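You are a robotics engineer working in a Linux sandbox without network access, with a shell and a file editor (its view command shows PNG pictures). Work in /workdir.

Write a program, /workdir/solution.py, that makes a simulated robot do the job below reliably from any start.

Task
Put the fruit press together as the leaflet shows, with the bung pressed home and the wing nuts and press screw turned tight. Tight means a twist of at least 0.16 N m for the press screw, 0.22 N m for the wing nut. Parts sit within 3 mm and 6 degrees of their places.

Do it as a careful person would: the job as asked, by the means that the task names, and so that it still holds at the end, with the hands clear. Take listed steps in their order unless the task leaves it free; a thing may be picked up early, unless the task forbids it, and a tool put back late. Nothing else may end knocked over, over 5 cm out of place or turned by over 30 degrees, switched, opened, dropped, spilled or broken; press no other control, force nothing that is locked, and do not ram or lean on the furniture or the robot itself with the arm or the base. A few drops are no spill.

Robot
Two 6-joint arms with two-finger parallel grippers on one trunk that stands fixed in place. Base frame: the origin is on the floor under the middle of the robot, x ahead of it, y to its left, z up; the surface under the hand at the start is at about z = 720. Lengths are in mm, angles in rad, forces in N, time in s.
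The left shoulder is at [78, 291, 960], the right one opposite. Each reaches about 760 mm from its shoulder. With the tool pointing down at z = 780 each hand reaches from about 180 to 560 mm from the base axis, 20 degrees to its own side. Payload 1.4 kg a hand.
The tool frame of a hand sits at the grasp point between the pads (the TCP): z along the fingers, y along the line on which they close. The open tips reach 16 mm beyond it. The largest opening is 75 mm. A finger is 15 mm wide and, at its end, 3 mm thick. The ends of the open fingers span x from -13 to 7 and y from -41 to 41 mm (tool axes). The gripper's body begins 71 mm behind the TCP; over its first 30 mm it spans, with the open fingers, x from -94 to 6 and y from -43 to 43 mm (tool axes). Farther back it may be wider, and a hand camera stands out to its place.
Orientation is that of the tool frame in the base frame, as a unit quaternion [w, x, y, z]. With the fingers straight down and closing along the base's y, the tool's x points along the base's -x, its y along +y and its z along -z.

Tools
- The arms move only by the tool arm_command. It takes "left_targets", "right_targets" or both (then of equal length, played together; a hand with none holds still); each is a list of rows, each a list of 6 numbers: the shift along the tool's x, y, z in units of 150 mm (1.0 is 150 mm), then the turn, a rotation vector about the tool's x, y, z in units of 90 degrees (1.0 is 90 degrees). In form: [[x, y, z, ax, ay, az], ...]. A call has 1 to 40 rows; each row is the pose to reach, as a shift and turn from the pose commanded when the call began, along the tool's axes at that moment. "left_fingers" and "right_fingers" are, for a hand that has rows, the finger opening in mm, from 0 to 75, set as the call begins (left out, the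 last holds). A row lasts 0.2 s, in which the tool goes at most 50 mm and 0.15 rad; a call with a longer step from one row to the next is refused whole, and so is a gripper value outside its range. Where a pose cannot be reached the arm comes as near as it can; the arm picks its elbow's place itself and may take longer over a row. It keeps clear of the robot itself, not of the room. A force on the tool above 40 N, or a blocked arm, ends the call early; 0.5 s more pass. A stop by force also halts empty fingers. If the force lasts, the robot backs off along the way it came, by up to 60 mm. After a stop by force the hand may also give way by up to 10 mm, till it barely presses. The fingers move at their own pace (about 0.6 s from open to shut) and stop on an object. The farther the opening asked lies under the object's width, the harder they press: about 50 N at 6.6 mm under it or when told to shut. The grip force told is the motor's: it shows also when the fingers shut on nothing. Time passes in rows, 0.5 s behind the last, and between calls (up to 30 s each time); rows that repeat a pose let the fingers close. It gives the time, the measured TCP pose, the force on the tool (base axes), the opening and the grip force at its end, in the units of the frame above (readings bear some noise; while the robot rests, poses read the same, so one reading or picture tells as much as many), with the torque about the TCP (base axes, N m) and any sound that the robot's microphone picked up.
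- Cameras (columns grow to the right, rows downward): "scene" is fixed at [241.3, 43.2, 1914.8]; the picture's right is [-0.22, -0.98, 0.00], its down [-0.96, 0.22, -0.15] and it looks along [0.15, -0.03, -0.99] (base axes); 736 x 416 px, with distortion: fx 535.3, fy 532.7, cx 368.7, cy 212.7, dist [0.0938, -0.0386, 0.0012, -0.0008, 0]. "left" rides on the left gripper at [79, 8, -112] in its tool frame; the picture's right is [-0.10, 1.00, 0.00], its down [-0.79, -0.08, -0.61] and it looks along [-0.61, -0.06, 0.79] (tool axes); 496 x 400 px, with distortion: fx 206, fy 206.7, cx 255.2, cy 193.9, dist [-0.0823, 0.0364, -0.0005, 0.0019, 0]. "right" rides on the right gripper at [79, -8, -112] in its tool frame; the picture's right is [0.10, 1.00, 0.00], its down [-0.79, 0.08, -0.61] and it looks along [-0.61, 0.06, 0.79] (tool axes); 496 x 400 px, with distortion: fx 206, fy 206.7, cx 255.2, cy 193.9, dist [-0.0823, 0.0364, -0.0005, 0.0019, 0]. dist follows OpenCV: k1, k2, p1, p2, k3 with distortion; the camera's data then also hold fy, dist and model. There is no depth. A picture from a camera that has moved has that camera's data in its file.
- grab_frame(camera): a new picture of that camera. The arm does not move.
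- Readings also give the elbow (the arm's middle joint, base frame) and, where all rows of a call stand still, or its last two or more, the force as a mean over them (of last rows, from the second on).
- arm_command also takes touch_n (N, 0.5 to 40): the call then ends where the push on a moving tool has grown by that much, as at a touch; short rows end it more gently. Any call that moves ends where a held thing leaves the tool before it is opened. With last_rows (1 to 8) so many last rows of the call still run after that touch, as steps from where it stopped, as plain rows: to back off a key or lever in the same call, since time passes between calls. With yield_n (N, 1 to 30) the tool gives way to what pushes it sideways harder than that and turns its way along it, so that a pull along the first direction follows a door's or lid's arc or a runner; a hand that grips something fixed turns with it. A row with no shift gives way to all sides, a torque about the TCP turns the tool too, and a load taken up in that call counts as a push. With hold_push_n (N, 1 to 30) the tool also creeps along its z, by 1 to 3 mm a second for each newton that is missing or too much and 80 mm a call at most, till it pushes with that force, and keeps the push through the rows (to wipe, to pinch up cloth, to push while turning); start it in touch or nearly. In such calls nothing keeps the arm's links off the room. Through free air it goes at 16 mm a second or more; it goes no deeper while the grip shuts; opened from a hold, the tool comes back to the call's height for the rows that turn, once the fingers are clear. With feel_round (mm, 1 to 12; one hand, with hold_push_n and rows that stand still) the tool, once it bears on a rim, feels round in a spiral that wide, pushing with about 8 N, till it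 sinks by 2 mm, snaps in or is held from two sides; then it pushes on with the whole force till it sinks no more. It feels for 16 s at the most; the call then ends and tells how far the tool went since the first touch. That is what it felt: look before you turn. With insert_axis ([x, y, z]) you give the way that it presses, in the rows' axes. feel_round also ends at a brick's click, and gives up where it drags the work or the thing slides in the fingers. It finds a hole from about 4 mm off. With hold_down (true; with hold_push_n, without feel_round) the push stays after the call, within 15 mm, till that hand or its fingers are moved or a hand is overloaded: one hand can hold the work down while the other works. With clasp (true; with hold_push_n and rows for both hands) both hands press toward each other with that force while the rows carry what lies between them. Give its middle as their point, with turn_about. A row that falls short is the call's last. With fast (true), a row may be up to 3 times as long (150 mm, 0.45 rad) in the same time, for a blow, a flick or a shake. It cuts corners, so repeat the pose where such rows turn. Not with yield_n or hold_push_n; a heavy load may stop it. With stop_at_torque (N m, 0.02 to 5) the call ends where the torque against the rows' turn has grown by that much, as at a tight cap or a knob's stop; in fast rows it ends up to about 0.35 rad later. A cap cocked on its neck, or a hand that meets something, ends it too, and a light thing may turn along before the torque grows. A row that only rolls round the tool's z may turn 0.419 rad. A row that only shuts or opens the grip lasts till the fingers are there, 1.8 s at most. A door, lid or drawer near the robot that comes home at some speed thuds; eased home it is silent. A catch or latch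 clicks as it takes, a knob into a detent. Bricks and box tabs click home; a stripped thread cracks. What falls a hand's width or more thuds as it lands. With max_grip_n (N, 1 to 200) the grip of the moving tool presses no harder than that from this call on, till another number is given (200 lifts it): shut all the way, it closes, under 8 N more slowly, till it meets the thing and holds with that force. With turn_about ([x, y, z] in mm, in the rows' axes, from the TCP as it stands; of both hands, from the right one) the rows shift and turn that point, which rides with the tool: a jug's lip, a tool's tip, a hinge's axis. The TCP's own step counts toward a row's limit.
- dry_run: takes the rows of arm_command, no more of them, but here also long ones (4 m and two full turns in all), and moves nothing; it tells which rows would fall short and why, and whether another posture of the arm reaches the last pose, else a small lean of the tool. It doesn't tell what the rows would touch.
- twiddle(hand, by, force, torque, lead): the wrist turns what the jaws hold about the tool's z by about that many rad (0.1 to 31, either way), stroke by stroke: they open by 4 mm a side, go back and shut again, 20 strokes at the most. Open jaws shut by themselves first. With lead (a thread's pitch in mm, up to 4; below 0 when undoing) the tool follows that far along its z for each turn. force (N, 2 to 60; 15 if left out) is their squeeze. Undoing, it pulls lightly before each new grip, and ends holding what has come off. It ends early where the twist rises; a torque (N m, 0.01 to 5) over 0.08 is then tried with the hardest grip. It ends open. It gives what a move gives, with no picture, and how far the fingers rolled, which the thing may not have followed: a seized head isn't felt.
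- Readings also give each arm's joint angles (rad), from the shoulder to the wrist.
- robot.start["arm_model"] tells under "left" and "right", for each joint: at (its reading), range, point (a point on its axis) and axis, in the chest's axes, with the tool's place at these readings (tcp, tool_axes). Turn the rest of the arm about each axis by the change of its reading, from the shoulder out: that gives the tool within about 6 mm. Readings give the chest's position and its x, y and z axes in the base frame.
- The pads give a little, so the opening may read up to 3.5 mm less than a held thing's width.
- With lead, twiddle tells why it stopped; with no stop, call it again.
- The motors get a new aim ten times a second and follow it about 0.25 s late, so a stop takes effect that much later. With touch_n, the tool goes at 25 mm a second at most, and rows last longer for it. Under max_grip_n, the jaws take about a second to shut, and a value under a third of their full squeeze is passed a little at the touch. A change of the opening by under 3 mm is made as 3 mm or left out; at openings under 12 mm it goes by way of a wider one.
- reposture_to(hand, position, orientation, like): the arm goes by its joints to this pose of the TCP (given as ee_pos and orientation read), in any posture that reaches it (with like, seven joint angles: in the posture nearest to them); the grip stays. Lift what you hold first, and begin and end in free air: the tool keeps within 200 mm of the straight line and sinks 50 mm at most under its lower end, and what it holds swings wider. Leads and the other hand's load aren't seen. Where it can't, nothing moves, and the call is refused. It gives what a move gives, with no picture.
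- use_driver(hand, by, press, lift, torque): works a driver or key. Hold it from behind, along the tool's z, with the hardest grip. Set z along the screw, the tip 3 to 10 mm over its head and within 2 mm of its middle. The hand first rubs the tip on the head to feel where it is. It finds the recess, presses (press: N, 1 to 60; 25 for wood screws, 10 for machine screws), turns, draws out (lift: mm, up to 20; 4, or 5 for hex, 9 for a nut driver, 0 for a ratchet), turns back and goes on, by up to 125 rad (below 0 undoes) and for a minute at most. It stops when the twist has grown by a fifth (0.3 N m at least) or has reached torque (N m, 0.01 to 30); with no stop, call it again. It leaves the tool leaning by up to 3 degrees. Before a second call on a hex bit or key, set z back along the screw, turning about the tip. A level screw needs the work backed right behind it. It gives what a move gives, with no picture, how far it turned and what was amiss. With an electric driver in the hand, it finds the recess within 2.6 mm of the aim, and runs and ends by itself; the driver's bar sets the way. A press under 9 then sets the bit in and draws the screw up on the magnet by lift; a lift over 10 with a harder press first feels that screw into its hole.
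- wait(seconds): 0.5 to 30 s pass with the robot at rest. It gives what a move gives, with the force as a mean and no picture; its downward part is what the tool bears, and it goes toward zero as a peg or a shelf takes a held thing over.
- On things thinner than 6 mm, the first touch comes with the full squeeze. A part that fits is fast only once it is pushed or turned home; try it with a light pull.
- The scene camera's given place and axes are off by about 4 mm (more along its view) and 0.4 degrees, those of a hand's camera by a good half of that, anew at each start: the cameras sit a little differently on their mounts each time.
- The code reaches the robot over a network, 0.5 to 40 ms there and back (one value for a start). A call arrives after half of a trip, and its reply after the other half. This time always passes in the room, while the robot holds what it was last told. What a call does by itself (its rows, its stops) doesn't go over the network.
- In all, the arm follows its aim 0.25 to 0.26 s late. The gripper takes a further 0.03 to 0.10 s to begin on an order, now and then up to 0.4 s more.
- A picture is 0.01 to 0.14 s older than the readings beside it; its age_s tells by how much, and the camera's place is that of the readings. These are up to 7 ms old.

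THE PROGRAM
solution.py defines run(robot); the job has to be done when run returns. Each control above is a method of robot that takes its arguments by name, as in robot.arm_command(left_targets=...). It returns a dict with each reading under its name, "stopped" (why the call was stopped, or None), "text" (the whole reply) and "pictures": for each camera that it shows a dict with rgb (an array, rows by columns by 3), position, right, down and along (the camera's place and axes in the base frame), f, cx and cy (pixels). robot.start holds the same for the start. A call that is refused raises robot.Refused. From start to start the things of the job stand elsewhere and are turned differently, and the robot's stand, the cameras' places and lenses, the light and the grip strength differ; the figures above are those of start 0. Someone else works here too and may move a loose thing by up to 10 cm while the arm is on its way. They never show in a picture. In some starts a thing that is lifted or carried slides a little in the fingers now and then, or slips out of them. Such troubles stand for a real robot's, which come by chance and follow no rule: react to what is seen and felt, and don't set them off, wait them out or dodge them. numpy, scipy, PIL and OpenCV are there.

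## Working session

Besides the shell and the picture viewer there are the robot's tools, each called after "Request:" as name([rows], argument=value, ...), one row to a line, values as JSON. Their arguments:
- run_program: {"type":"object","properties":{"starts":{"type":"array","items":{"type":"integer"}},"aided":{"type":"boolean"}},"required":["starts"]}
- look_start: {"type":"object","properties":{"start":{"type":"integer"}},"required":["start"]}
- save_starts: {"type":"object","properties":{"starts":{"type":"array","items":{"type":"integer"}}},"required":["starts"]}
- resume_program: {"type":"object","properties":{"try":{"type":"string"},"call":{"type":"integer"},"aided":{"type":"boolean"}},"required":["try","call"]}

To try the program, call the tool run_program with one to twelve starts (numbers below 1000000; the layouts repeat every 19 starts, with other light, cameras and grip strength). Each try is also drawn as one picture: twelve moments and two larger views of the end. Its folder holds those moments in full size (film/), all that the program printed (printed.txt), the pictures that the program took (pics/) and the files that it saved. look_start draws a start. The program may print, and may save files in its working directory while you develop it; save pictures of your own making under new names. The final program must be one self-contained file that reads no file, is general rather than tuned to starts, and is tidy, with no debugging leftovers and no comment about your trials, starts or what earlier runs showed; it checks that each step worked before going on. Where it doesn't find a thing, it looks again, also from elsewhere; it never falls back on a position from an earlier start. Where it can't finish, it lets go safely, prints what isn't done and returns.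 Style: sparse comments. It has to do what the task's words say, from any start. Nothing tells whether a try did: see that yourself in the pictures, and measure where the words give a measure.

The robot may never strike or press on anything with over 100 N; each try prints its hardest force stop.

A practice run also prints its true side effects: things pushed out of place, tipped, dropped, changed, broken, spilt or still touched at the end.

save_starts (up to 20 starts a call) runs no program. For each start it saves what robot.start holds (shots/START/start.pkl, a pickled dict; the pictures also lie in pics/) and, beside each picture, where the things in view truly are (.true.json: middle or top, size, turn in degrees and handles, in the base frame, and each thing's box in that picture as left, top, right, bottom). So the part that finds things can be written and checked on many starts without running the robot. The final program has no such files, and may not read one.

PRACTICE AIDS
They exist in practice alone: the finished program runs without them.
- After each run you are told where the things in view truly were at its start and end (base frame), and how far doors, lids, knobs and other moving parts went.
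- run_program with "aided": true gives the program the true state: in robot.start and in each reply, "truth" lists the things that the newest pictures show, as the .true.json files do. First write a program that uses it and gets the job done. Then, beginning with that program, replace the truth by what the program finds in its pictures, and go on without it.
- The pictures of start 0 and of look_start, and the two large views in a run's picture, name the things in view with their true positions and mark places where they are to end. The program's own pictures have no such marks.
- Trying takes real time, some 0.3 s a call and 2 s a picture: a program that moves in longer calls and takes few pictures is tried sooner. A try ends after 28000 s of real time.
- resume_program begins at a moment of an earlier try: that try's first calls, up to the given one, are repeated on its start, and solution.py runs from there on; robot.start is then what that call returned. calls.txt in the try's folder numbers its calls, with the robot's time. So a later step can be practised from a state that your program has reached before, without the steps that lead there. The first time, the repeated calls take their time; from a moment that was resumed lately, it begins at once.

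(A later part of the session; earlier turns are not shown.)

```bash
cd /workdir && cat src/f_plan.py
```

```text
# ---------------------------------------------------------------- planning

# Where on the pads a part is taken (tool x and z), and what that costs.
BITES = ((-2, 3, 0.0), (0, 8, 0.15), (3, 11.5, 0.5), (0, 11.5, 0.5))
NO_WAY = 1e3
ABOVE_ALL = TABLE + 135
NEAR_EDGE = 300.0
SPARE, PINCH_SPARE = 14.0, 9.0


def fingertips(gap):
    """The corners of the fingers' ends and of the gripper's body, in the tool frame."""
    half = np.asarray(gap, float)[..., None, None] / 2
    corners = np.array([[8, 2, 16], [-5, 2, 16], [-94, 26, -48.0]]) + half * [0, 1, 0]
    return np.concatenate([corners, corners * [1, -1, 1]], -2)


def grasps_of(part, holds, room, arm):
    """All ways to take a part by these holds: tool poses in its frame, widths and costs."""
    poses, widths, costs = [], [], []
    spins = pose(pointing(0, np.arange(-180, 180, 5.0)))
    for (frame, width, cost), flip, (x, z, extra) in itertools.product(holds, (0, 180), BITES):
        ways = frame @ pose(rz(flip)) @ spins @ shift(-x, 0, -z)
        hand = arm.hand_balls(width + 10)
        balls = np.concatenate([carry(ways, hand[:, :3]), np.tile(hand[:, 3:], (len(ways), 1, 1))], -1)
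        ways = ways[room.clearance(balls, [Thing(part, np.eye(4))], 4, floor=False) > 2.9]
        poses += list(ways)
        widths += [width] * len(ways)
        costs += [cost + extra] * len(ways)
    return np.array(poses), np.array(widths), np.array(costs)


def pinches_of(thing):
    """Ways to pinch a slim thing anyhow as it lies, also with the hand leaned sideways."""
    yaw, lean, tilt = grid(np.arange(0, 360, 7.5), (-30, -20, -10, 0, 10, 20, 30), np.arange(-30, 60, 5)).T
    points = (carry(thing.pose, np.r_[thing.part.corners, thing.part.points]) - thing.middle) @ rz(yaw)
    points *= np.abs(points[..., :1]) < 22
    low, high = points.min(1), points.max(1)
    widths, centres = (high - low)[:, 1], thing.middle + (rz(yaw) @ (low + high)[..., None])[..., 0] / 2
    tools = pose(rz(yaw) @ rx(lean) @ pointing(0, tilt), centres) @ shift(-1.5, 0, -11.5)
    lift = thing.corners[:, 2].min() + 2 - carry(tools, fingertips(widths + PINCH_SPARE))[..., 2].min(1)
    tools[:, 2, 3] += np.maximum(lift, 0)
    costs, usable = (widths - widths.min()) / 25 + (lean / 40) ** 2 + np.maximum(lift, 0) / 6, (lift < 7) & (widths < 62)
    return inv(thing.pose) @ tools[usable], widths[usable], costs[usable]


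class Stop:
    """A pose in which a part is put down or taken up. It is reached from above, the last way (entry) in touch."""

    def __init__(self, local, on=None, entry=0.0, lands=None, cost=0.0, spare=8.0, peek=None, back=0.0):
        self.local, self.on, self.entry, self.cost, self.spare = local, on, entry, cost, spare
        self.lands, self.peek, self.back = lands, peek, back

    @property
    def where(self):
        return self.local if self.on is None else self.on.pose @ self.local

    def holds(self, thing):
        """Whether the thing is here already."""
        if not thing.found or self.on is None or thing.holder is not self.on:
            return False
        error = (thing.pose - (self.where if self.lands is None else self.lands))[:3, 3]
        return np.linalg.norm(error[:2]) < 2 and error[2] < 3 and slant(thing.pose) < 5

    @property
    def rise(self):
        return max(self.entry + 24, ABOVE_ALL - self.where[2, 3])


class Planner:
    def __init__(self, room):
        self.room, self.grasps, self.shunned = room, {}, []
        trunk = Part("trunk", None, 0, 0)
        trunk.slab(*2 * (TRUNK[:2] + 9), 0, TRUNK[2] - TABLE, 0, 0)
        self.fixtures = [Thing(trunk.finish(), on_table(0, 0))]

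    def obstacles(self, *apart):
        return [thing for thing in self.room.known() if thing not in apart] + self.fixtures

    def clearance(self, arm, q, gap):
        """How far the arm and its load keep from all things, and from the height to which any loose thing reaches."""
        balls = arm.balls(q, gap)[..., :-13, :]
        links = arm.link_balls(q)[..., 5:, :]
        if arm.cargo:
            part = arm.cargo.part
            points = carry(arm.tool(q) @ arm.cargo.local, np.r_[part.corners, part.spots])
            balls = np.concatenate([balls, np.concatenate([points, 0 * points[..., :1]], -1)], -2)
        balls = np.concatenate([balls, links], -2)
        above = (balls[..., 2] - balls[..., 3]).min(-1) - ABOVE_ALL + 45
        return np.minimum(self.room.clearance(balls, self.obstacles(arm.cargo), 30.0), above)

    def route(self, arm, goal, gap):
        """Corners of a way in joint space that keeps off everything."""
        start, lift = arm.q, np.array([0, -1, 0, 1, 0, 0.0])
        low, high = arm.chain.limits.T + [[0.08], [-0.08]]
        rooms = self.clearance(arm, np.array([start, goal]), gap)
        ends = arm.chain.fk(np.array([start, goal]))

        def clear(corners, most):
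            for a, b in zip([start, *corners], corners):
                path = np.linspace(a, b, int(np.abs(b - a).max() / 0.05) + 3)
                apart = np.linalg.norm(arm.chain.fk(path)[:, None, :2, 3] - ends[:, :2, 3], axis=-1)
                need = np.minimum((rooms - 2 + 0.15 * apart).min(1), most)
                if (self.clearance(arm, path, gap) < need).any():
                    return False
            return True

        def length(corners):
            return np.linalg.norm(np.diff([start, *corners], axis=0) * [3, 3, 2, 1, 1, 0.7], axis=1).sum()

        def climbs(q):
            straight = arm.chain.ik(pose(p=np.outer([40, 80, 120], UP)) @ arm.chain.fk(q))
            steps = [[]] + [list(straight[:k + 1]) for k in np.flatnonzero(arm.margin(straight) > 0.03)]
            return steps + [way + [np.clip([q, *way][-1] + by * lift, low, high)] for way in steps[:3] for by in (0.12, 0.3)]

        rng, ups, downs = np.random.default_rng(0), climbs(start), [way[::-1] + [goal] for way in climbs(goal)]
        ways = sorted((up + down for up in ups for down in downs), key=length)
        middles = np.clip((start + goal) / 2 + 0.35 * lift + rng.normal(0, [0.25, 0.25, 0.3, 0.4, 0.3, 0.5], (120, 6)), low, high)
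        ways += sorted((ups[rng.integers(len(ups))] + [q] + downs[rng.integers(len(downs))]
                        for q in middles[middles[:, 2] > 0.5]), key=length)
        for most, corners in itertools.product((22, 10), ways):
            if clear(corners, most):
                return corners
        raise Failed("no free way for the arm")

    def way_out(self, thing):
        """The least shift along the table after which the thing can be lifted past what overhangs it."""
        points, others = carry(thing.pose, thing.part.points), self.obstacles(thing)
        if thing.holder is None:
            for distance in (0, 8, 16, 24, 32, 40):
                shifts = at_height(ngon(distance, 12), 0)
                lifts = (points + shifts[:, None])[:, None] + np.outer(np.arange(3, 45, 8), UP)[:, None]
                rooms = [self.room.room_at(lift.reshape(-1, 3), others) for lift in lifts[:12 if distance else 1]]
                if max(rooms) > (3 if distance else 0):
                    return shifts[np.argmax(rooms)]
        return np.zeros(3)

    def slides(self, thing, farthest):
        """For each direction, the shifts along the table that are open to the thing, with the room that they gain."""
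        points, others = carry(thing.pose, thing.part.points), self.obstacles(thing)
        first = self.room.room_at(points, others)
        for direction in at_height(ngon(1, 24), 0):
            steps = []
            for way in np.outer(np.arange(8, farthest + 1, 8), direction):
                room = self.room.room_at(points + way, others)
                if room < min(first - 1, 3) or thing.middle[0] + way[0] < NEAR_EDGE:
                    break
                steps.append((min(room, 25) - first - 0.1 * np.linalg.norm(way), way))
            if steps:
                yield steps

    def roomier(self, thing):
        """Places close by with more room, to which the thing can be slid."""
        steps = sorted(itertools.chain(*self.slides(thing, 40)), key=lambda step: -step[0])
        return [Stop(pose(p=way) @ thing.pose) for _, way in steps[:3]]

    def rakes(self, thing, stave):
        """How an upright stave can shift the thing to more room, best first: its first pose and its way."""
        options, others = [], self.obstacles(thing, stave)
        for steps, aside in itertools.product(self.slides(thing, 96), (0, -4, 4, -7, 7)):
            ahead = unit(steps[0][1])
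            start = thing.middle + ahead * (((thing.corners - thing.middle) @ ahead).min() - 13)
            start = pose(rz(heading(ahead)), np.r_[start[:2], thing.corners[:, 2].min() + 3]) @ shift(y=aside)
            for gain, way in [(0, -8 * ahead), (0, 0 * ahead), *steps]:
                if self.room.room_at(carry(start, stave.part.points) + way + 8 * ahead, others) < 2.5:
                    break
                options.append((gain - 0.2 * abs(aside), start, way + 8 * ahead))
        return [option[1:] for option in sorted(options, key=lambda option: -option[0]) if option[0] > 4]

    def way_cost(self, stop, way, arm, tools):
        """What it costs to go on along the table from these tool poses."""
        cost = np.zeros(len(tools))
        for moved in (pose(p=way) @ tools, pose(p=way / 2) @ tools):
            cost += self.reach_cost(arm, moved, stop.rise)
            free = cost < NO_WAY
            if free.any():
                cost[free] += self.crowd_cost(arm, moved[free], np.full(free.sum(), 20), stop, [])
        return cost

    def free_places(self, thing, lie, step=45, keep_off=()):
        """For each turn of the thing, lying so, its poses on the open table that suit the one arm, the other and both."""
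        y0, y1 = self.room.area[2:]
        spots = at_height(grid(np.arange(NEAR_EDGE + 20, 520, 20), np.arange(y0 + 120, y1 - 120, 20)), TABLE + 20)
        reaches = np.array([np.abs(np.linalg.norm((spots - arm.chain.shoulder)[:, :2], axis=1) - 340) for arm in self.room.arms])
        lie = pose(p=-np.r_[carry(lie, thing.part.middle)[:2], carry(lie, thing.part.corners)[:, 2].min()]) @ lie
        bulk = thing.part.middle + grid(*(span(half, 30) for half in thing.part.halves))
        footprint, places = np.unique((carry(lie, bulk) * [1, 1, 0]).round(), axis=0), []
        for yaw in range(0, 360, step):
            points = spots[:, None] + footprint @ rz(yaw).T
            rooms = self.room.clearance(np.dstack([points, 0 * points[..., 0]]), self.obstacles(thing), 95, floor=False)
            usable = (rooms > 25) & (points[..., 0].min(1) > NEAR_EDGE)
            for point in keep_off:
                rooms -= 3 * np.maximum(170 - np.linalg.norm((points - point)[..., :2], axis=2).min(1), 0)
            best = {np.argmax(np.where(usable, rooms - 0.3 * reach, -np.inf)) for reach in (*reaches, reaches.max(0))}
            places += [on_table(*spots[k, :2], yaw) @ lie for k in best if usable[k]]
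        return places

    def set_downs(self, thing, keep_off=()):
        return [Stop(place) for place in self.free_places(thing, thing.resting, 45, keep_off)]

    def lay_downs(self, thing):
        return [Stop(place, spare=12) for place in self.free_places(thing, thing.part.rests[-1][0], 30)]

    def reach_cost(self, arm, tools, rise):
        cost = 0.0
        for height in (0, rise):
            margin = arm.margin(arm.solve(shift(z=height) @ tools, exact=False))
            cost = np.maximum(cost, np.where(margin < 0.07, NO_WAY, 4 * np.maximum(0.35 - margin, 0) ** 2 / 0.35))
        return cost

    def crowd_cost(self, arm, tools, gaps, stop, apart, least=1.0):
        """What the nearness of other things costs on the way back and up from these tool poses, and for the view."""
        cost, heights = np.zeros(len(tools)), np.r_[0, np.arange(12, stop.rise + 20, 25).clip(None, stop.rise)]
        for back, height in itertools.product(np.unique([0, stop.back]), heights):
            open_ = np.flatnonzero(cost < NO_WAY)
            if len(open_):
                lifted = pose(p=height * UP - back * unit(tools[open_, :3, 2] * [1, 1, 0])) @ tools[open_]
                balls = arm.balls(arm.solve(lifted, exact=False), gaps[open_], lifted)
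                room = self.room.clearance(np.delete(balls, np.s_[-13:-8], 1), self.obstacles(*apart), 20, floor=False)
                floor = (balls[..., 2] - balls[..., 3]).min(1) - TABLE
                price = 1.5 * (1 - room / 20) ** 3 + np.maximum(1 - floor / 4, 0)
                cost[open_] = np.maximum(cost[open_], np.where((room < least) | (floor < 1.5 * (least - 1)), NO_WAY, price))
        ahead = carry(shift(z=25) @ tools @ arm.lens, [[0, 0, 30]])
        view = self.room.clearance(np.dstack([ahead, 0 * ahead[..., 0]]), self.obstacles(*apart), 45, floor=False)
        return cost + 1.5 * (1 - view / 45)

    def plan(self, thing, goals, middles=(), taste=None, rough=False):
        """The first carry of the cheapest chain of carries: its cost, arm, grasp, width and where it ends."""
        part, arms, pinched = thing.part, self.room.arms, rough and thing.part.slim
        if (part, rough) not in self.grasps:
            self.grasps[part, rough] = grasps_of(part, part.holds + part.pinches * rough, self.room, arms[0])
        poses, widths, costs = pinches_of(thing) if pinched else self.grasps[part, rough]
        holder = thing.holder if thing.holder in arms else None
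        if holder:
            poses, widths, costs = np.r_[poses, [inv(thing.local)]], np.r_[widths, holder.gap + 2], np.r_[costs, 0]
        n = len(poses)
        stops = [Stop(thing.pose, spare=PINCH_SPARE if pinched else SPARE), *middles, *goals]
        ends = np.arange(len(stops)) > len(middles)
        puts = [stop.where for stop in stops]
        takes = [where if stop.lands is None else stop.lands for stop, where in zip(stops, puts)]
        edge = np.array([[8, 0, 16, 1], [-5, 0, 16, 1], [-94, 0, -48, 1], [100, 0, -125, 1.0]]).T

        def first_guess(where, stop):
            tools = where @ poses
            above = (tools[:, 2] @ edge).min(1) > TABLE - 0.5
            cost = np.full((len(arms), n), NO_WAY)
            for row, arm in zip(cost, arms):
                row[above] = self.reach_cost(arm, tools[above], stop.rise)
                for tool in [tool for user, tool in self.shunned if user is arm]:
                    near = np.linalg.norm(tools[:, :3, 3] - tool[:3, 3], axis=1) < 20
                    row += 0.7 * near * ((tools[:, :3, :3] * tool[:3, :3]).sum((1, 2)) > 2.9)
            return cost.ravel()

        table = np.full((2, len(stops), len(arms) * n), NO_WAY)
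        for i, stop in enumerate(stops):
            if i:
                table[1, i] = first_guess(puts[i], stop) + stop.cost
            if i and not ends[i]:
                table[0, i] = table[1, i] - stop.cost if stop.lands is None else first_guess(takes[i], stop)
            elif i and taste:
                table[1, i] += np.concatenate([taste(arm, puts[i] @ poses) for arm in arms])
        if not holder:
            table[0, 0] = first_guess(takes[0], stops[0])
        checked = table >= NO_WAY
        if holder:
            table[0, 1:, n - 1::n] = NO_WAY
            table[0, 0, arms.index(holder) * n + n - 1] = 0
        holding = np.tile(costs, len(arms)) + 2.0
        for _ in range(400):
            reached, chains = np.where(np.arange(len(stops)), NO_WAY, 0.0), []
            for _ in range(3 if middles else 1):
                lifted = reached[:, None] + table[0]
                held = lifted.min(0) + holding
                total = held + table[1]
                reached = total.min(1)
                chains.append((np.where(ends, reached, 2 * NO_WAY), total, lifted))
            last = int(np.argmin([chain[0].min() for chain in chains]))
            cost, i = chains[last][0].min(), chains[last][0].argmin()
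            if cost >= NO_WAY:
                return None
            sure = True
            for _, total, lifted in chains[last::-1]:
                g, end = total[i].argmin(), i
                i = lifted[:, g].argmin()
                merit = lifted[i] + holding + table[1, end]
                for side, row in ((0, i), (1, end)):
                    if not checked[side, row, g]:
                        sure = False
                        batch = np.argsort(np.where(checked[side, row], 2 * NO_WAY, merit))[:120]
                        batch = batch[~checked[side, row, batch] & (merit[batch] < NO_WAY)]
                        checked[side, row, batch] = True
                        for k, arm in enumerate(arms):
                            own = batch[batch // n == k]
                            tools = (takes, puts)[side][row] @ poses[own % n]
                            gaps = widths[own % n] + (stops[row].spare if side else stops[0].spare)
                            table[side, row, own] += self.crowd_cost(arm, tools, gaps, stops[row], [thing])
            if sure:
                dbg("plan", thing.part.name, float(cost), "carries", last + 1, arms[g // n], "tilts", tilt_of(takes[0] @ poses[g % n]), tilt_of(puts[end] @ poses[g % n]), "width", widths[g % n], "to", puts[end])
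                return cost, arms[g // n], poses[g % n], widths[g % n], stops[end]
        return None
```

```bash
cd /workdir && cat src/c_shape.py; cat dev/debug.py
```

```text
# ---------------------------------------------------------------- the parts

class Part:
    """A part's edges for the cameras, its solids that hide things, its bulk and its holds."""

    def __init__(self, name, colour, period, face, weight=0.0):
        self.name, self.colour, self.period, self.weight = name, colour, period, weight
        self.points, self.tangents, self.cones, self.solids = [], [], [], []
        self.bulk, self.holds, self.pinches, self.twists, self.pitch = [], [], [], [], 0.0
        self.alike, self.telltale = [], np.zeros((0, 3))
        self.rocks = self.skews = False
        self.rests = [(np.eye(4), period, face)]
        self.frame = np.eye(4)

    def line(self, a, b, n):
        a, b = carry(self.frame, [a, b])
        self.points.append(a + np.outer(spaced(n), b - a))
        self.tangents.append(np.tile(unit(b - a), (n, 1)))

    def loop(self, corners, n):
        for a, b, k in zip(corners, np.roll(corners, -1, 0), np.resize(n, len(corners))):
            self.line(a, b, k)

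    def circle(self, z, r, n, x=0.0, y=0.0):
        ring = ngon(1, n, 0.1)
        self.points.append(carry(self.frame, at_height(ring * r + [x, y], z)))
        self.tangents.append(at_height(ring[:, ::-1] * [-1, 1], 0) @ self.frame[:3, :3].T)

    def solid(self, outline, z0, z1, top=None):
        top = outline if top is None else top
        self.solids.append(carry(self.frame, np.r_[at_height(outline, z0), at_height(top, z1)]))

    def prism(self, outline, z0, z1, around, upright):
        self.solid(outline, z0, z1)
        self.loop(at_height(outline, z0), around)
        self.loop(at_height(outline, z1), around)
        for corner in outline:
            self.line([*corner, z0], [*corner, z1], upright)

    def cone(self, z0, z1, r0, r1, n, x=0.0, y=0.0):
        self.solid(ngon(r0, 16) + [x, y], z0, z1, ngon(r1, 16) + [x, y])
        if n:
            self.cones.append((*carry(self.frame, [[x, y, z0], [x, y, z1]]), r0, r1, n))

    def box(self, w, h, z0, z1, x=0.0, y=0.0, corner=0.0, wall=1e3):
        centre = self.frame @ shift(x, y, (z0 + z1) / 2)
        self.bulk.append((centre, (w / 2, h / 2, (z1 - z0) / 2, corner, wall)))

    def drum(self, r, z0, z1, x=0.0, y=0.0, wall=1e3):
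        self.box(2 * r, 2 * r, z0, z1, x, y, r, wall)

    def rod(self, r, z0, z1, n, ends, x=0.0, y=0.0):
        self.cone(z0, z1, r, r, n, x, y)
        self.drum(r, z0, z1, x, y)
        for z, k in zip((z0, z1), ends):
            if k:
                self.circle(z, r, k, x, y)

    def slab(self, w, h, z0, z1, around, upright, x=0.0, y=0.0):
        self.prism(rect(w, h, x, y), z0, z1, around, upright)
        self.box(w, h, z0, z1, x, y)

    def hold(self, centre, yaws, width, cost=0.0):
        """The pads may close on centre, along each of these headings."""
        self.holds += [(self.frame @ pose(rz(yaw - 90), centre), width, cost) for yaw in yaws]

    def rest(self, R, period, face):
        """A way to lie on the table; face is the height at which it shows most."""
        corners = np.vstack(self.solids) @ R.T
        low, high = corners.min(0), corners.max(0)
        self.rests.append((pose(R, -np.r_[(low + high)[:2] / 2, low[2]]), period, face))

    def finish(self):
        self.points, self.tangents = np.vstack(self.points), np.vstack(self.tangents)
        self.planes = [np.unique(ConvexHull(v).equations.round(4), axis=0) for v in self.solids]
        self.centres = np.array([(v.min(0) + v.max(0)) / 2 for v in self.solids])
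        self.radii = np.array([np.linalg.norm(v - c, axis=1).max() for v, c in zip(self.solids, self.centres)])
        corners = np.vstack(self.solids)
        self.corners = corners[ConvexHull(corners).vertices]
        self.middle, self.halves = (corners.min(0) + corners.max(0)) / 2, np.ptp(corners, axis=0) / 2
        self.size = np.linalg.norm(corners - self.middle, axis=1).max()
        self.small, self.slim = bool(self.size < 30), np.sort(self.halves)[1] < 12
        rng, areas = np.random.default_rng(0), np.array([ConvexHull(v).area for v in self.solids])
        picks = rng.choice(len(areas), 60, p=areas / areas.sum())
        self.spots = np.array([rng.dirichlet(np.full(len(self.solids[k]), 0.15)) @ self.solids[k] for k in picks])
        return self

    def edges(self, eye):
        """Edge points and directions, with the outlines of round parts as seen from eye."""
        points, tangents = [self.points], [self.tangents]
        for a, b, r0, r1, n in self.cones:
            z = unit(b - a)
            height = (eye - a) @ z
            out = eye - a - height * z
            c = np.clip((r0 + (r1 - r0) * height / np.linalg.norm(b - a)) / np.linalg.norm(out), -1, 1)
            for side in (-1, 1):
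                radial = c * unit(out) + side * np.sqrt(1 - c * c) * np.cross(z, unit(out))
                p, q = a + r0 * radial, b + r1 * radial
                points.append(p + np.outer(spaced(n), q - p))
                tangents.append(np.tile(unit(q - p), (n, 1)))
        return np.vstack(points), np.vstack(tangents)

    def hides(self, eye, points):
        sight = points - eye
        near = pierced(sight, self.centres - eye, self.radii)
        hidden = np.zeros(len(points), bool)
        for k in np.flatnonzero(near.any(0)):
            rays, planes = np.flatnonzero(near[:, k] & ~hidden), self.planes[k]
            rate = sight[rays] @ planes[:, :3].T
            t = -(planes[:, :3] @ eye + planes[:, 3] + 0.3) / np.where(np.abs(rate) < 1e-9, 1e-9, rate)
            enter = np.where(rate <= -1e-9, t, 0).max(1, initial=0)
            hidden[rays] = enter < np.where(rate > -1e-9, t, 1).min(1, initial=1)
        return hidden


def pierced(sight, centres, radii):
    """Which lines of sight from the origin pass through which balls."""
    along = np.clip(unit(sight) @ centres.T, 0, np.linalg.norm(sight, axis=1)[:, None])
    return (centres ** 2).sum(1) + along * (along - 2 * unit(sight) @ centres.T) < radii ** 2


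FLOOR, SHOULDER, BEAM_TOP, STUD_TOP = 26.0, 154.0, 169.5, 188.0
POST, PIN, DRAIN = 100.0, 73.0, -76.4
SLOTS = [pose(rz(15 + 30 * k)) @ shift(56) for k in range(12)]
POCKETS = [shift(44 * i, 42 * j, 4) for i in (-1, 0, 1) for j in (1.5, 0.5, -0.5, -1.5)]
AROUND = np.arange(0, 180, 15)


def make_base():
    base = Part("base", "steel", 360, 30)
    base.rod(92.4, 19, FLOOR, 0, (48, 0))
    base.circle(37.5, 92.4, 48)
    base.circle(37.5, 88.7, 48)
    base.drum(92.4, 18, 37.5, wall=4)
    outer, inner = ngon(92.4, 24), ngon(88.7, 24)
    for k in range(24):
        base.solid(np.array([outer[k], outer[k - 1], inner[k], inner[k - 1]]), FLOOR, 37.5)
    base.circle(FLOOR, 6.5, 16, x=DRAIN)
    for y in (-PIN, 0, PIN):
        base.rod(3.1, FLOOR, FLOOR + 17, 3, (0, 0), y=y)
    for side in (-1, 1):
        base.rod(7, 16.5, SHOULDER, 16, (0, 8), y=side * POST)
        base.cone(SHOULDER, STUD_TOP - 4, 4, 4, 5, y=side * POST)
        base.cone(STUD_TOP - 4, STUD_TOP, 4, 2.5, 1, y=side * POST)
        base.circle(STUD_TOP, 2.5, 6, y=side * POST)
        base.drum(4, SHOULDER, STUD_TOP, y=side * POST)
        base.slab(46, 49.5, 0, 16.5, 6, 2, y=side * 94.75)
    base.slab(176, 41, 0, 15.5, [0, 6], 2)
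    return base.finish()


def make_leaflet():
    leaflet = Part("leaflet", "cream", 360, 0)
    leaflet.frame = pose(ry(30))
    leaflet.loop(np.array([[0, -210, 0], [0, 210, 0], [0, 210, 297], [0, -210, 297.0]]), [24, 16])
    for y, z in grid(np.arange(-175, 176, 70), [0, 100, 200]):
        leaflet.solid(rect(2, 76, 1, y), z - 4, z + 100)
    leaflet.box(60, 426, 0, 300, 28)
    return leaflet.finish()


def make_rack():
    rack = Part("rack", "brown", 180, 29)
    rack.slab(131.6, 175.7, 0, 29, 16, 3)
    return rack.finish()


def make_block():
    block = Part("block", "brown", 90, 45)
    block.slab(51.6, 51.6, 0, 50, 6, 5)
    block.circle(50, 7.3, 8)
    return block.finish()


def make_stave():
    stave = Part("stave", "wood", 180, (8, 36, 64, 92))
    stave.slab(10, 20, 2, 96, [0, 2], 8)
    for z0, z1 in ((96, 98), (2, 0)):
        stave.solid(rect(10, 20), z0, z1, rect(7, 17))
        stave.loop(at_height(rect(7, 17), z1), 5)
    stave.box(7, 17, 0, 98)
    stave.hold((0, 0, 88), [90], 20)
    stave.hold((0, 0, 88), [0], 10)
    for x in (-2.5, 2.5):
        stave.hold((x, 0, 86), [90], 20, 0.5)
    stave.rest(ry(90), 180, 9)
    stave.rest(rx(90), 180, 15)
    return stave.finish()


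def make_beam():
    beam = Part("cross beam", "red", 180, 14, 2.6)
    beam.slab(232, 32, 0, 15.5, [24, 4], 2)
    beam.rod(14.1, 15.5, 26, 1, (0, 20))
    beam.circle(26, 7.2, 12)
    for x in (-POST, POST):
        beam.circle(15.5, 4.6, 12, x=x)
    beam.hold((0, 0, 10), [90], 32)
    beam.pinches = [(shift(x, 0, 10), 32, abs(x) / 50) for x in (-85, -65, -45, -25, 25, 45, 65, 85)]
    return beam.finish()


def make_cage():
    cage = Part("basket cage", "red", 180, 45, 2.6)
    slope = np.tan(np.radians(15))
    rib = np.array([[50.5, 10.7], [61.4, 10.7]])
    rib = np.r_[rib, (rib[::-1] * [1, -1]) @ rz(30)[:2, :2].T]
    for k in range(12):
        cage.frame = pose(rz(15 + 30 * k))
        for z0, z1 in ((0, 13), (59.7, 72)):
            cage.solid(rib, z0, z1)
            for a, b in ((47, 50.5), (61.4, 65.1)):
                cage.solid(np.array([[a, -a * slope], [a, a * slope], [b, b * slope], [b, -b * slope]]), z0, z1)
            for r, z in itertools.product((47, 65.1), (z0, z1)):
                cage.line([r, -r * slope, z], [r, r * slope, z], 2)
            cage.loop(at_height(rect(10.9, 21.4, 55.95), z1 - 0.5), [1, 2])
        if k % 3 == 2:
            cage.prism(rib, 13, 59.7, 0, 4)
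        cage.hold((56, 0, 66), [0], 18.1)
    cage.frame, cage.alike, cage.skews = np.eye(4), list(pose(rz([30, 60, 90, 120, 150]))), True
    cage.drum(66.5, 0, 72, wall=19.5)
    for x in (-PIN, PIN):
        cage.rod(9, 0, 6, 0, (12, 12), x=x)
        cage.circle(6, 4.5, 12, x=x)
    lug = at_height(ngon(6.8, 12)[[-3, -2, -1, 0, 1, 2, 3]] + [PIN, 0], 6.5)
    cage.telltale = np.r_[lug, lug * [-1, -1, 1]]
    return cage.finish()


def make_strainer():
    strainer = Part("strainer disc", "steel", 0, 4, 0.8)
    strainer.rod(45.3, 0, 3.4, 0, (0, 48))
    strainer.rod(17, 3.4, 20, 3, (20, 20))
    strainer.circle(20, 3.8, 10)
    strainer.hold((0, 0, 14), AROUND, 34)
    return strainer.finish()


def make_ram():
    ram = Part("press ram", "wood", 0, 15, 1.0)
    ram.rod(45.4, 0, 15.6, 2, (40, 40))
    ram.rod(14.8, 15.6, 88, 10, (0, 20))
    ram.hold((0, 0, 76), AROUND, 29.6)
    return ram.finish()


def make_bung():
    bung = Part("bung", "cream", 0, 12)
    profile = ((0, 4.8), (1.5, 6.1), (7.2, 6.1), (7.3, 9), (11, 9), (14.7, 7.2), (21.6, 7.2), (25.4, 9), (31.6, 9))
    for ((z0, r0), (z1, r1)), n in zip(zip(profile, profile[1:]), (0, 3, 0, 2, 2, 3, 2, 3)):
        bung.cone(z0, z1, r0, r1, n)
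    for z, r, n in ((0, 4.8, 10), (7.2, 9, 14), (31.6, 8.6, 14)):
        bung.circle(z, r, n)
    bung.drum(6.1, 0, 7.2)
    bung.drum(9, 7.2, 31.6)
    bung.hold((0, 0, 27.5), AROUND, 18)
    bung.rests, bung.alike = [], [pose(rx(180), z * UP) for z in (31.6, 38.8)]
    bung.rest(ry(90), 360, 11)
    return bung.finish()


def make_nut():
    nut = Part("wing nut", "brass", 180, 12)
    nut.rod(8.4, 0, 11, 3, (14, 14))
    nut.circle(0, 4.5, 8)
    nut.circle(11, 4.5, 8)
    wing = np.array([[9, 0.5], [20, 11], [20, 18], [17, 21], [12, 19.3], [7, 10.5]])
    for yaw in (0, 180):
        nut.frame = pose(rz(yaw) @ rx(90))
        nut.prism(wing, -1.8, 1.8, [5, 3, 2, 3, 4, 0], 0)
        nut.box(9, 16, -1.8, 1.8, 15.5, 13)
        nut.hold((0, 5.5, 5), [90], 11)
    nut.frame = np.eye(4)
    nut.hold((0, 0, 14.5), [0], 40)
    nut.alike, nut.rocks = list(pose(rz([-30, -15, 15, 30]))), True
    nut.twists, nut.pitch = [(pose(rz(90), 15 * UP), 40), (shift(z=9), 16.8)], 1.25
    nut.rest(rx(125), 360, 9)
    nut.rest(rx(90), 360, 10)
    return nut.finish()


def make_screw():
    screw = Part("press screw", "black", 180, 96, 1.0)
    screw.rod(4.7, 0, 24, 8, (8, 0))
    screw.rod(6, 24, 80, 6, (0, 0))
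    screw.rod(10.8, 80, 102, 4, (16, 16))
    screw.hold((0, 0, 92), [90], 21.6)
    screw.hold((0, 0, 62), [0], 12, 3.0)
    screw.twists, screw.pitch = [(shift(z=92), 21.6)], 3.0
    for yaw in (0, 180):
        screw.frame = pose(rz(yaw) @ ry(90), (0, 0, 92.4))
        screw.rod(6.4, 10, 42, 8, (0, 10))
    screw.frame, screw.rests = np.eye(4), []
    screw.rest(rx(86), 360, 12)
    return screw.finish()


class Thing:
    """A part in the room. It may ride on another thing or in a hand."""

    def __init__(self, part, local=None, holder=None):
        self.part, self.local, self.holder = part, local, holder
        self.last_seen = self.last_place = None
        self.sought = False

    @property
    def found(self):
        return self.local is not None and (not isinstance(self.holder, Thing) or self.holder.found)

    @property
    def pose(self):
        return self.local if self.holder is None else self.holder.pose @ self.local

    @property
    def resting(self):
        """Its pose, or the one from which it was taken."""
        return Thing(self.part, *self.last_place).pose if isinstance(self.holder, Arm) else self.pose

    @property
    def middle(self):
        return carry(self.pose, self.part.middle)

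    @property
    def corners(self):
        return carry(self.pose, self.part.corners)

    def put(self, where, holder=None):
        self.holder = holder
        self.local = where if holder is None else inv(holder.pose) @ where

    def hand_to(self, holder, local):
        if not isinstance(self.holder, Arm):
            self.last_place = self.local, self.holder
        self.local, self.holder = local, holder

    def lose(self):
        self.last_seen, self.sought = self.middle, False
        self.hand_to(None, None)

    def rides(self, other):
        return self is other or isinstance(self.holder, Thing) and self.holder.rides(other)


import pickle, time, os, sys
np.set_printoptions(precision=2, suppress=True, linewidth=200)
DEV = dict(n=0, calls=0, t=0.0, live=True)
def fmt(a):
    if isinstance(a, (float, np.floating)): return "%.2f" % a
    if isinstance(a, np.ndarray) and a.shape == (4, 4): return "[%.1f %.1f %.1f yaw %.1f slant %.1f]" % (*a[:3, 3], heading(a[:3, 0]), slant(a))
    if isinstance(a, np.ndarray): return str(a).replace("\n", "")
    if isinstance(a, Thing): return a.part.name + (fmt(a.pose) if a.found else "[?]")
    if isinstance(a, Arm): return a.side
    if isinstance(a, Hands): return " ".join(fmt(t) for t in a.room.things if t.part.name != "stave") + "".join("\n  %s %s" % (m.side, fmt(m.errors * np.repeat([1, 57.3, 1, 57.3], [3, 8, 3, 3]))) for m in a.arms)
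    return str(a)
def dbg_quiet(on): DEV['quiet'] = on
def dbg(*a):
    if DEV.get('quiet'): return
    print("%d/%d %.0f" % (DEV["calls"], DEV["n"], DEV["t"]), *map(fmt, a), flush=True, file=DEV.get("log") or sys.stdout)
def overlay(room, v, sc=2, at=None, half=40, text="", things=None, balls=False):
    im = cv2.resize(v.rgb[:, :, ::-1].clip(0, 255).astype(np.uint8), None, fx=sc, fy=sc, interpolation=cv2.INTER_CUBIC)
    P = room.outline(v, room.known() if things is None else things)[0]
    for p in (v.project(P) + .5) * sc - .5: cv2.circle(im, tuple(np.round(p * 8).astype(int)), 6 if sc < 3 else 8, (0, 255, 0), -1, cv2.LINE_AA, 3)
    if balls:
        for b in v.balls:
            if b[2] > 20: cv2.circle(im, tuple(((v.project(carry(v.pose, b[:3])) + .5) * sc).astype(int)), int(b[3] / b[2] * v.focal[0] * sc), (255, 200, 0), 1)
    if at is not None: im = cv2.getRectSubPix(im, (2 * half * sc, 2 * half * sc), tuple((v.project(np.array(at, float)) + .5) * sc))
    if v.mount.side != "scene": im = im[::-1, ::-1]
    im = np.ascontiguousarray(im); cv2.putText(im, str(text), (3, 18), 0, .6, (0, 255, 255), 1); return im
def dbg_view(room, v, text=""):
    cv2.imwrite(DEV.get("dir", ".") + "/o%03d.jpg" % getattr(v, "n", DEV["n"]), overlay(room, v, 3, text="%d %s" % (getattr(v, "n", DEV["n"]), text)), [1, 88])
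class Tap:
    """Records every call and reply, for replay."""
    def __init__(s, robot):
        s.robot, s.start, s.Refused = robot, robot.start, robot.Refused
        DEV["log"] = open("log.txt", "w")
        s.f = open("tape.pkl", "wb"); pickle.dump(robot.start, s.f)
    def __getattr__(s, name):
        def call(**k):
            r = getattr(s.robot, name)(**k)
            DEV["calls"] += 1; DEV["n"] += name == "grab_frame"; DEV["t"] = r.get("time", DEV["t"])
            if "truth" in r: DEV["truth"] = r["truth"]
            keep = dict(r) if name == "grab_frame" else {a: b for a, b in r.items() if a != "pictures"}
            pickle.dump((name, k, keep), s.f); s.f.flush()
            if r.get("stopped") or any("reach" in a for a in r): dbg("STOPPED", r.get("stopped"), [b for a, b in r.items() if "reach" in a])
            snd = [(a, b) for a, b in r.items() if "sound" in a or "heard" in a]
            if snd: dbg("SOUND", snd)
            return r
        return call
def tilt_of(M): return "(hd %.0f tilt %.0f)" % (heading(np.cross(M[:3, 1], UP)), np.degrees(np.arctan2(M[2, 0], -M[2, 2]) * -1))
def save_state(h, name):
    th = h.room.things; ref = lambda x: None if x is None else x.side if isinstance(x, Arm) else th.index(x)
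    pickle.dump(dict(things=[(t.local, ref(t.holder)) for t in th], scene=(h.scene.errors, h.scene.doubt), tone=h.scene.tone, dev={k: DEV[k] for k in ("n", "calls", "t")},
        arms=[{k: (ref(v) if k == "cargo" else v) for k, v in vars(a).items() if k not in ("robot", "chain", "other")} for a in h.arms],
        extra={k: v for k, v in vars(h).items() if k in ("spots",)}), open(name, "wb"))
def load_state(h, name):
    S = pickle.load(open(name, "rb")); th = h.room.things
    ref = lambda x: None if x is None else getattr(h, x) if isinstance(x, str) else th[x]
    for t, (l, o) in zip(th, S["things"]): t.local, t.holder = l, ref(o)
    h.room.area = WORK_AREA[:2] + around(h.base.middle, 510)[2:]
    h.scene.errors, h.scene.doubt = S["scene"]; h.scene.tone = S.get("tone", np.float32([4.8,4.6,4.4])); DEV.update(S["dev"]); vars(h).update(S["extra"])
    for a, d in zip(h.arms, S["arms"]): vars(a).update(d); a.cargo = ref(a.cargo); a.tone = np.float32([4.8,4.6,4.4]) if a.tone is None else a.tone
def dbg_weigh(a, path, travelled, free):
    if a.cargo and free and travelled[1:4].all():
        u = a.strain(path, carry(a.cargo.local, a.cargo.part.middle), UP)[-1]; s = (path[-1] - a.q + a.sag) * travelled
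        dbg("  weigh", a.cargo.part.name, a.cargo.part.weight + u @ s / (u @ u), "short", np.degrees(path[-1] - a.q), "sag", np.degrees(a.sag))
def resume(robot, origin, state=None):
    """origin: folder of the try that began at the start; state: pickle path."""
    t = Tap(robot)
    if "arm_model" not in t.start or "pictures" not in t.start or len(t.start["pictures"]) < 3:
        t.start = pickle.load(open('/workdir/shots/%s/start.pkl' % origin.split('start')[1], 'rb'))
        t.f.seek(0); t.f.truncate(); pickle.dump(t.start, t.f)
    h = Job(t); load_state(h, '/workdir/runs/' + state); return h
def dbg_save(h, name):
    if name == 'survey': DEV['k'] = 0; return save_state(h, 'survey.pkl')
    dbg('SAVE', DEV['k'], name); save_state(h, 's%d.pkl' % DEV['k']); DEV['k'] += 1
def carry_on(h, k0, skip=()):
    """Runs the steps after s<k0>.pkl."""
    DEV['k'] = k0 + 1
    try:
        for k, (name, *step) in enumerate(h.steps()):
            if k > k0:
                if name not in skip: h.attempt(*step)
                dbg_save(h, name)
        print('done')
    except Failed as e: print(e)
    h.clear_off()
```

```bash
cd /workdir/runs/058_start38 && awk -F/ '$1>=95 && $1<=175' log.txt | grep -v 'weigh\|alike\| try ' | cut -c1-200 | head -90
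```

```text
96/22 188   settled [-0.45 -0.01 -0.47]
97/22 190   lower 8.47 [-0.69  0.08 -9.87] [ 0.5 -0.7 -0.6]
98/22 191   lower -2 [0.06 0.63 1.18] [-0.4  0.   2.5]
102/23 195   camera [-0.48 -1.54 -2.1 ] [0.21 0.27 0.16] 216.86 230.60 {}
102/23 195 PLACED strainer disc[495.7 110.3 745.5 yaw -0.0 slant 0.2] [ 0.04 -0.27 -1.01  0.07  0.23 -0.  ] 0.81 90
102/23 195 PLACED strainer disc[495.5 110.4 751.3 yaw -0.0 slant 0.4] [-0.22 -0.2   4.76 -0.19 -0.36 -0.  ] 0.22 90
102/23 195   hits 243.26 188.89
103/23 197 SAVE 1 strainer disc
103/23 197 plan basket cage 2.00 carries 1 left tilts (hd 20 tilt 20) (hd -75 tilt 20) width 18.10 to [495.7 110.6 746.5 yaw 90.0 slant 0.0]
105/24 201   camera [-0.4  -0.56 -1.12] [-0.07  0.17  0.08] 240.70 246.22 basket cage[520.4 338.0 720.2 yaw -175.2 slant 0.0]
105/24 201   spot basket cage[520.4 338.0 720.2 yaw -175.2 slant 0.0] 0.72 259 0.77
107/25 203   camera [-0.77 -1.21 -0.67] [-0.12  0.25  0.16] 237.24 244.57 basket cage[519.8 338.3 720.2 yaw -175.1 slant 0.0]
107/25 203   spot basket cage[519.6 338.3 720.2 yaw -175.1 slant 0.0] 0.64 283 0.65
114/25 212   at grasp [0.12 0.37 0.48]
115/25 214   gap 17.50 18.10 [0.24 0.56 0.15]
118/26 222   camera [-0.41  0.06 -0.27] [0.03 0.07 0.03] 78.90 78.35 {}
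118/26 222   in hand [-0.32  0.05  0.17 -0.34 -0.12 -0.13] 0.30 0.30 274
120/27 224   camera [ 0.01 -0.09 -1.37] [0.05 0.15 0.12] 80.40 80.40 {}
120/27 224   in hand [-0.45  0.26  0.1  -0.17 -0.21 -0.19] 0.34 0.34 276
120/27 224   off [-1.48  1.96  1.03]
122/27 227   settled [-0.51 -0.28  0.53]
129/27 235   past bung [ -0.55  -0.21 -18.48]
130/27 237   lower 0.48 [ -4.41   2.27 -11.8 ] [-1.2 -0.4  1.7]
131/27 241   wiggle [ -4.36   3.17 -11.04] [ 1.7 -1.5 -1.5]
132/27 246   wiggle [ -4.36   3.16 -10.17] [ 2.4 -3.1 -2. ]
133/27 250   wiggle [-5.04  3.49 -9.97] [ 2.6 -2.8 -1.4]
134/27 254   wiggle [-5.61  4.14 -9.74] [ 2.  -2.6 -1.1]
135/27 258   wiggle [-5.68  4.74 -9.31] [ 2.4 -3.3 -1.4]
136/27 262   wiggle [-5.4   4.96 -8.86] [ 3.1 -4.  -0.7]
137/27 266   wiggle [-5.37  4.97 -8.49] [ 2.2 -2.8 -1.7]
138/27 270   wiggle [-5.03  4.8  -7.56] [ 2.5 -3.3 -0.6]
139/27 272   lower -2 [-5.99  5.15 -6.41] [-1.6 -1.9  2.8]
143/28 275   camera [ 0.31 -0.19 -1.23] [0.05 0.14 0.13] 136.18 132.59 {}
143/28 275 PLACED basket cage[495.5 110.8 746.3 yaw 89.9 slant 0.2] [ 0.2   0.23 -0.21  0.06 -0.24 -0.03] 0.19 271
143/28 275 PLACED basket cage[495.8 110.5 754.4 yaw 90.0 slant 0.2] [-0.08 -0.16  7.81 -0.17 -0.04  0.  ] 0.23 281
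143/28 275   hits 130.51 146.95
143/28 275 FAILED the basket cage is not seated 
144/28 277 plan basket cage 2.00 carries 1 left tilts (hd 45 tilt 35) (hd 45 tilt 35) width 18.10 to [495.7 110.6 746.5 yaw 90.0 slant 0.0]
146/29 282   camera [-0.24 -1.49 -1.29] [ 0.03  0.03 -0.09] 114.39 134.98 {}
146/29 282   spot basket cage[496.0 110.7 754.5 yaw 90.2 slant 0.3] 0.22 252 0.60
146/29 282 FAILED the basket cage is not where it was 
147/30 282 FIND basket cage[?]
148/31 282 FIND basket cage[?]
149/32 282 FIND basket cage[?]
151/33 293 FIND basket cage[?]
153/34 295 FIND basket cage[?]
155/35 299 FIND basket cage[?]
158/36 309 FIND basket cage[?]
161/37 320 FIND basket cage[?]
163/38 328 FIND basket cage[?]
166/39 336 FIND basket cage[?]
169/40 347 FIND basket cage[?]
171/41 352 FIND basket cage[?]
173/42 357 FIND basket cage[?]
```

```bash
cd /workdir/runs/058_start34 && awk -F/ '$1>=610 && $1<=660' log.txt | grep -v 'weigh\|alike\| try ' | cut -c1-220 | head -70
```

```text
610/121 1015   on table [-1.91 -0.63  3.12] 3.40
612/121 1017   gap 39.10 40 [-2.09  0.36  2.4 ]
615/122 1025   in hand [-0.89 -0.69 -0.2  -0.26  0.15  0.63] 0.59 0.56 66
616/122 1028   settled [-0.09  0.9   1.79]
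623/123 1037 FIND wing nut[?]
624/124 1037 FIND wing nut[?]
625/125 1037 FIND wing nut[?]
627/126 1047 FIND? wing nut[340.4 -130.5 720.0 yaw 43.6 slant 0.0]
629/127 1050 FIND wing nut[340.7 -130.4 720.0 yaw 46.0 slant 0.0]
629/127 1050 SAVE 16 cross beam
630/127 1052 plan wing nut 3.41 carries 1 right tilts (hd 18 tilt 30) (hd -90 tilt -30) width 40 to [400.0 -278.3 724.2 yaw 180.0 slant 30.0]
632/128 1057   camera [ 1.43 -0.73 -0.01] [-0.03 -0.02  0.  ] 386.76 380.08 wing nut[345.6 -324.4 729.0 yaw -69.6 slant 89.9]
632/128 1057   spot wing nut[345.5 -325.6 728.5 yaw -73.7 slant 89.9] 0.61 85 0.70
634/129 1060   camera [ 1.36 -0.86 -0.34] [-0.1  -0.05 -0.04] 315.03 313.54 wing nut[345.5 -325.1 728.5 yaw -71.6 slant 89.9]
634/129 1060   spot wing nut[345.6 -325.1 728.4 yaw -72.0 slant 89.9] 0.74 84 0.49
638/129 1066   at grasp [0.41 0.16 0.74]
639/129 1068 STOPPED stopped in row 3 (right hand): the force on the tool passed its limit at 40 N (the readings are from after the stop); the commanded pose is now the measured one []
643/129 1072 FAILED the arm was stopped 
644/129 1074 plan wing nut 4.27 carries 1 right tilts (hd 18 tilt 30) (hd -90 tilt -30) width 40 to [400.0 -278.3 724.2 yaw 180.0 slant 30.0]
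646/130 1077   camera [ 1.77 -0.94 -0.25] [-0.02  0.03 -0.06] 389.29 377.03 wing nut[345.9 -325.0 728.4 yaw -71.9 slant 89.9]
646/130 1077   spot wing nut[345.8 -325.2 728.5 yaw -73.2 slant 90.0] 0.61 85 0.56
648/131 1080   camera [ 1.82 -0.35 -0.56] [-0.14 -0.02  0.01] 313.19 313.19 wing nut[345.4 -324.8 728.5 yaw -71.7 slant 90.0]
648/131 1080   spot wing nut[345.3 -324.7 728.5 yaw -71.3 slant 90.0] 0.75 84 0.49
653/131 1087   at grasp [-0.42  0.31 -0.21]
654/131 1088   on table [ 1.56 -0.22  3.93] 2.01
656/131 1090   gap 39.00 40 [0.85 0.46 3.56]
659/132 1098   in hand [-3.03 -0.54  5.    0.2  -0.86 -0.17] 0.61 0.60 70
660/132 1101   settled [ 2.36 -0.85  0.98]
```

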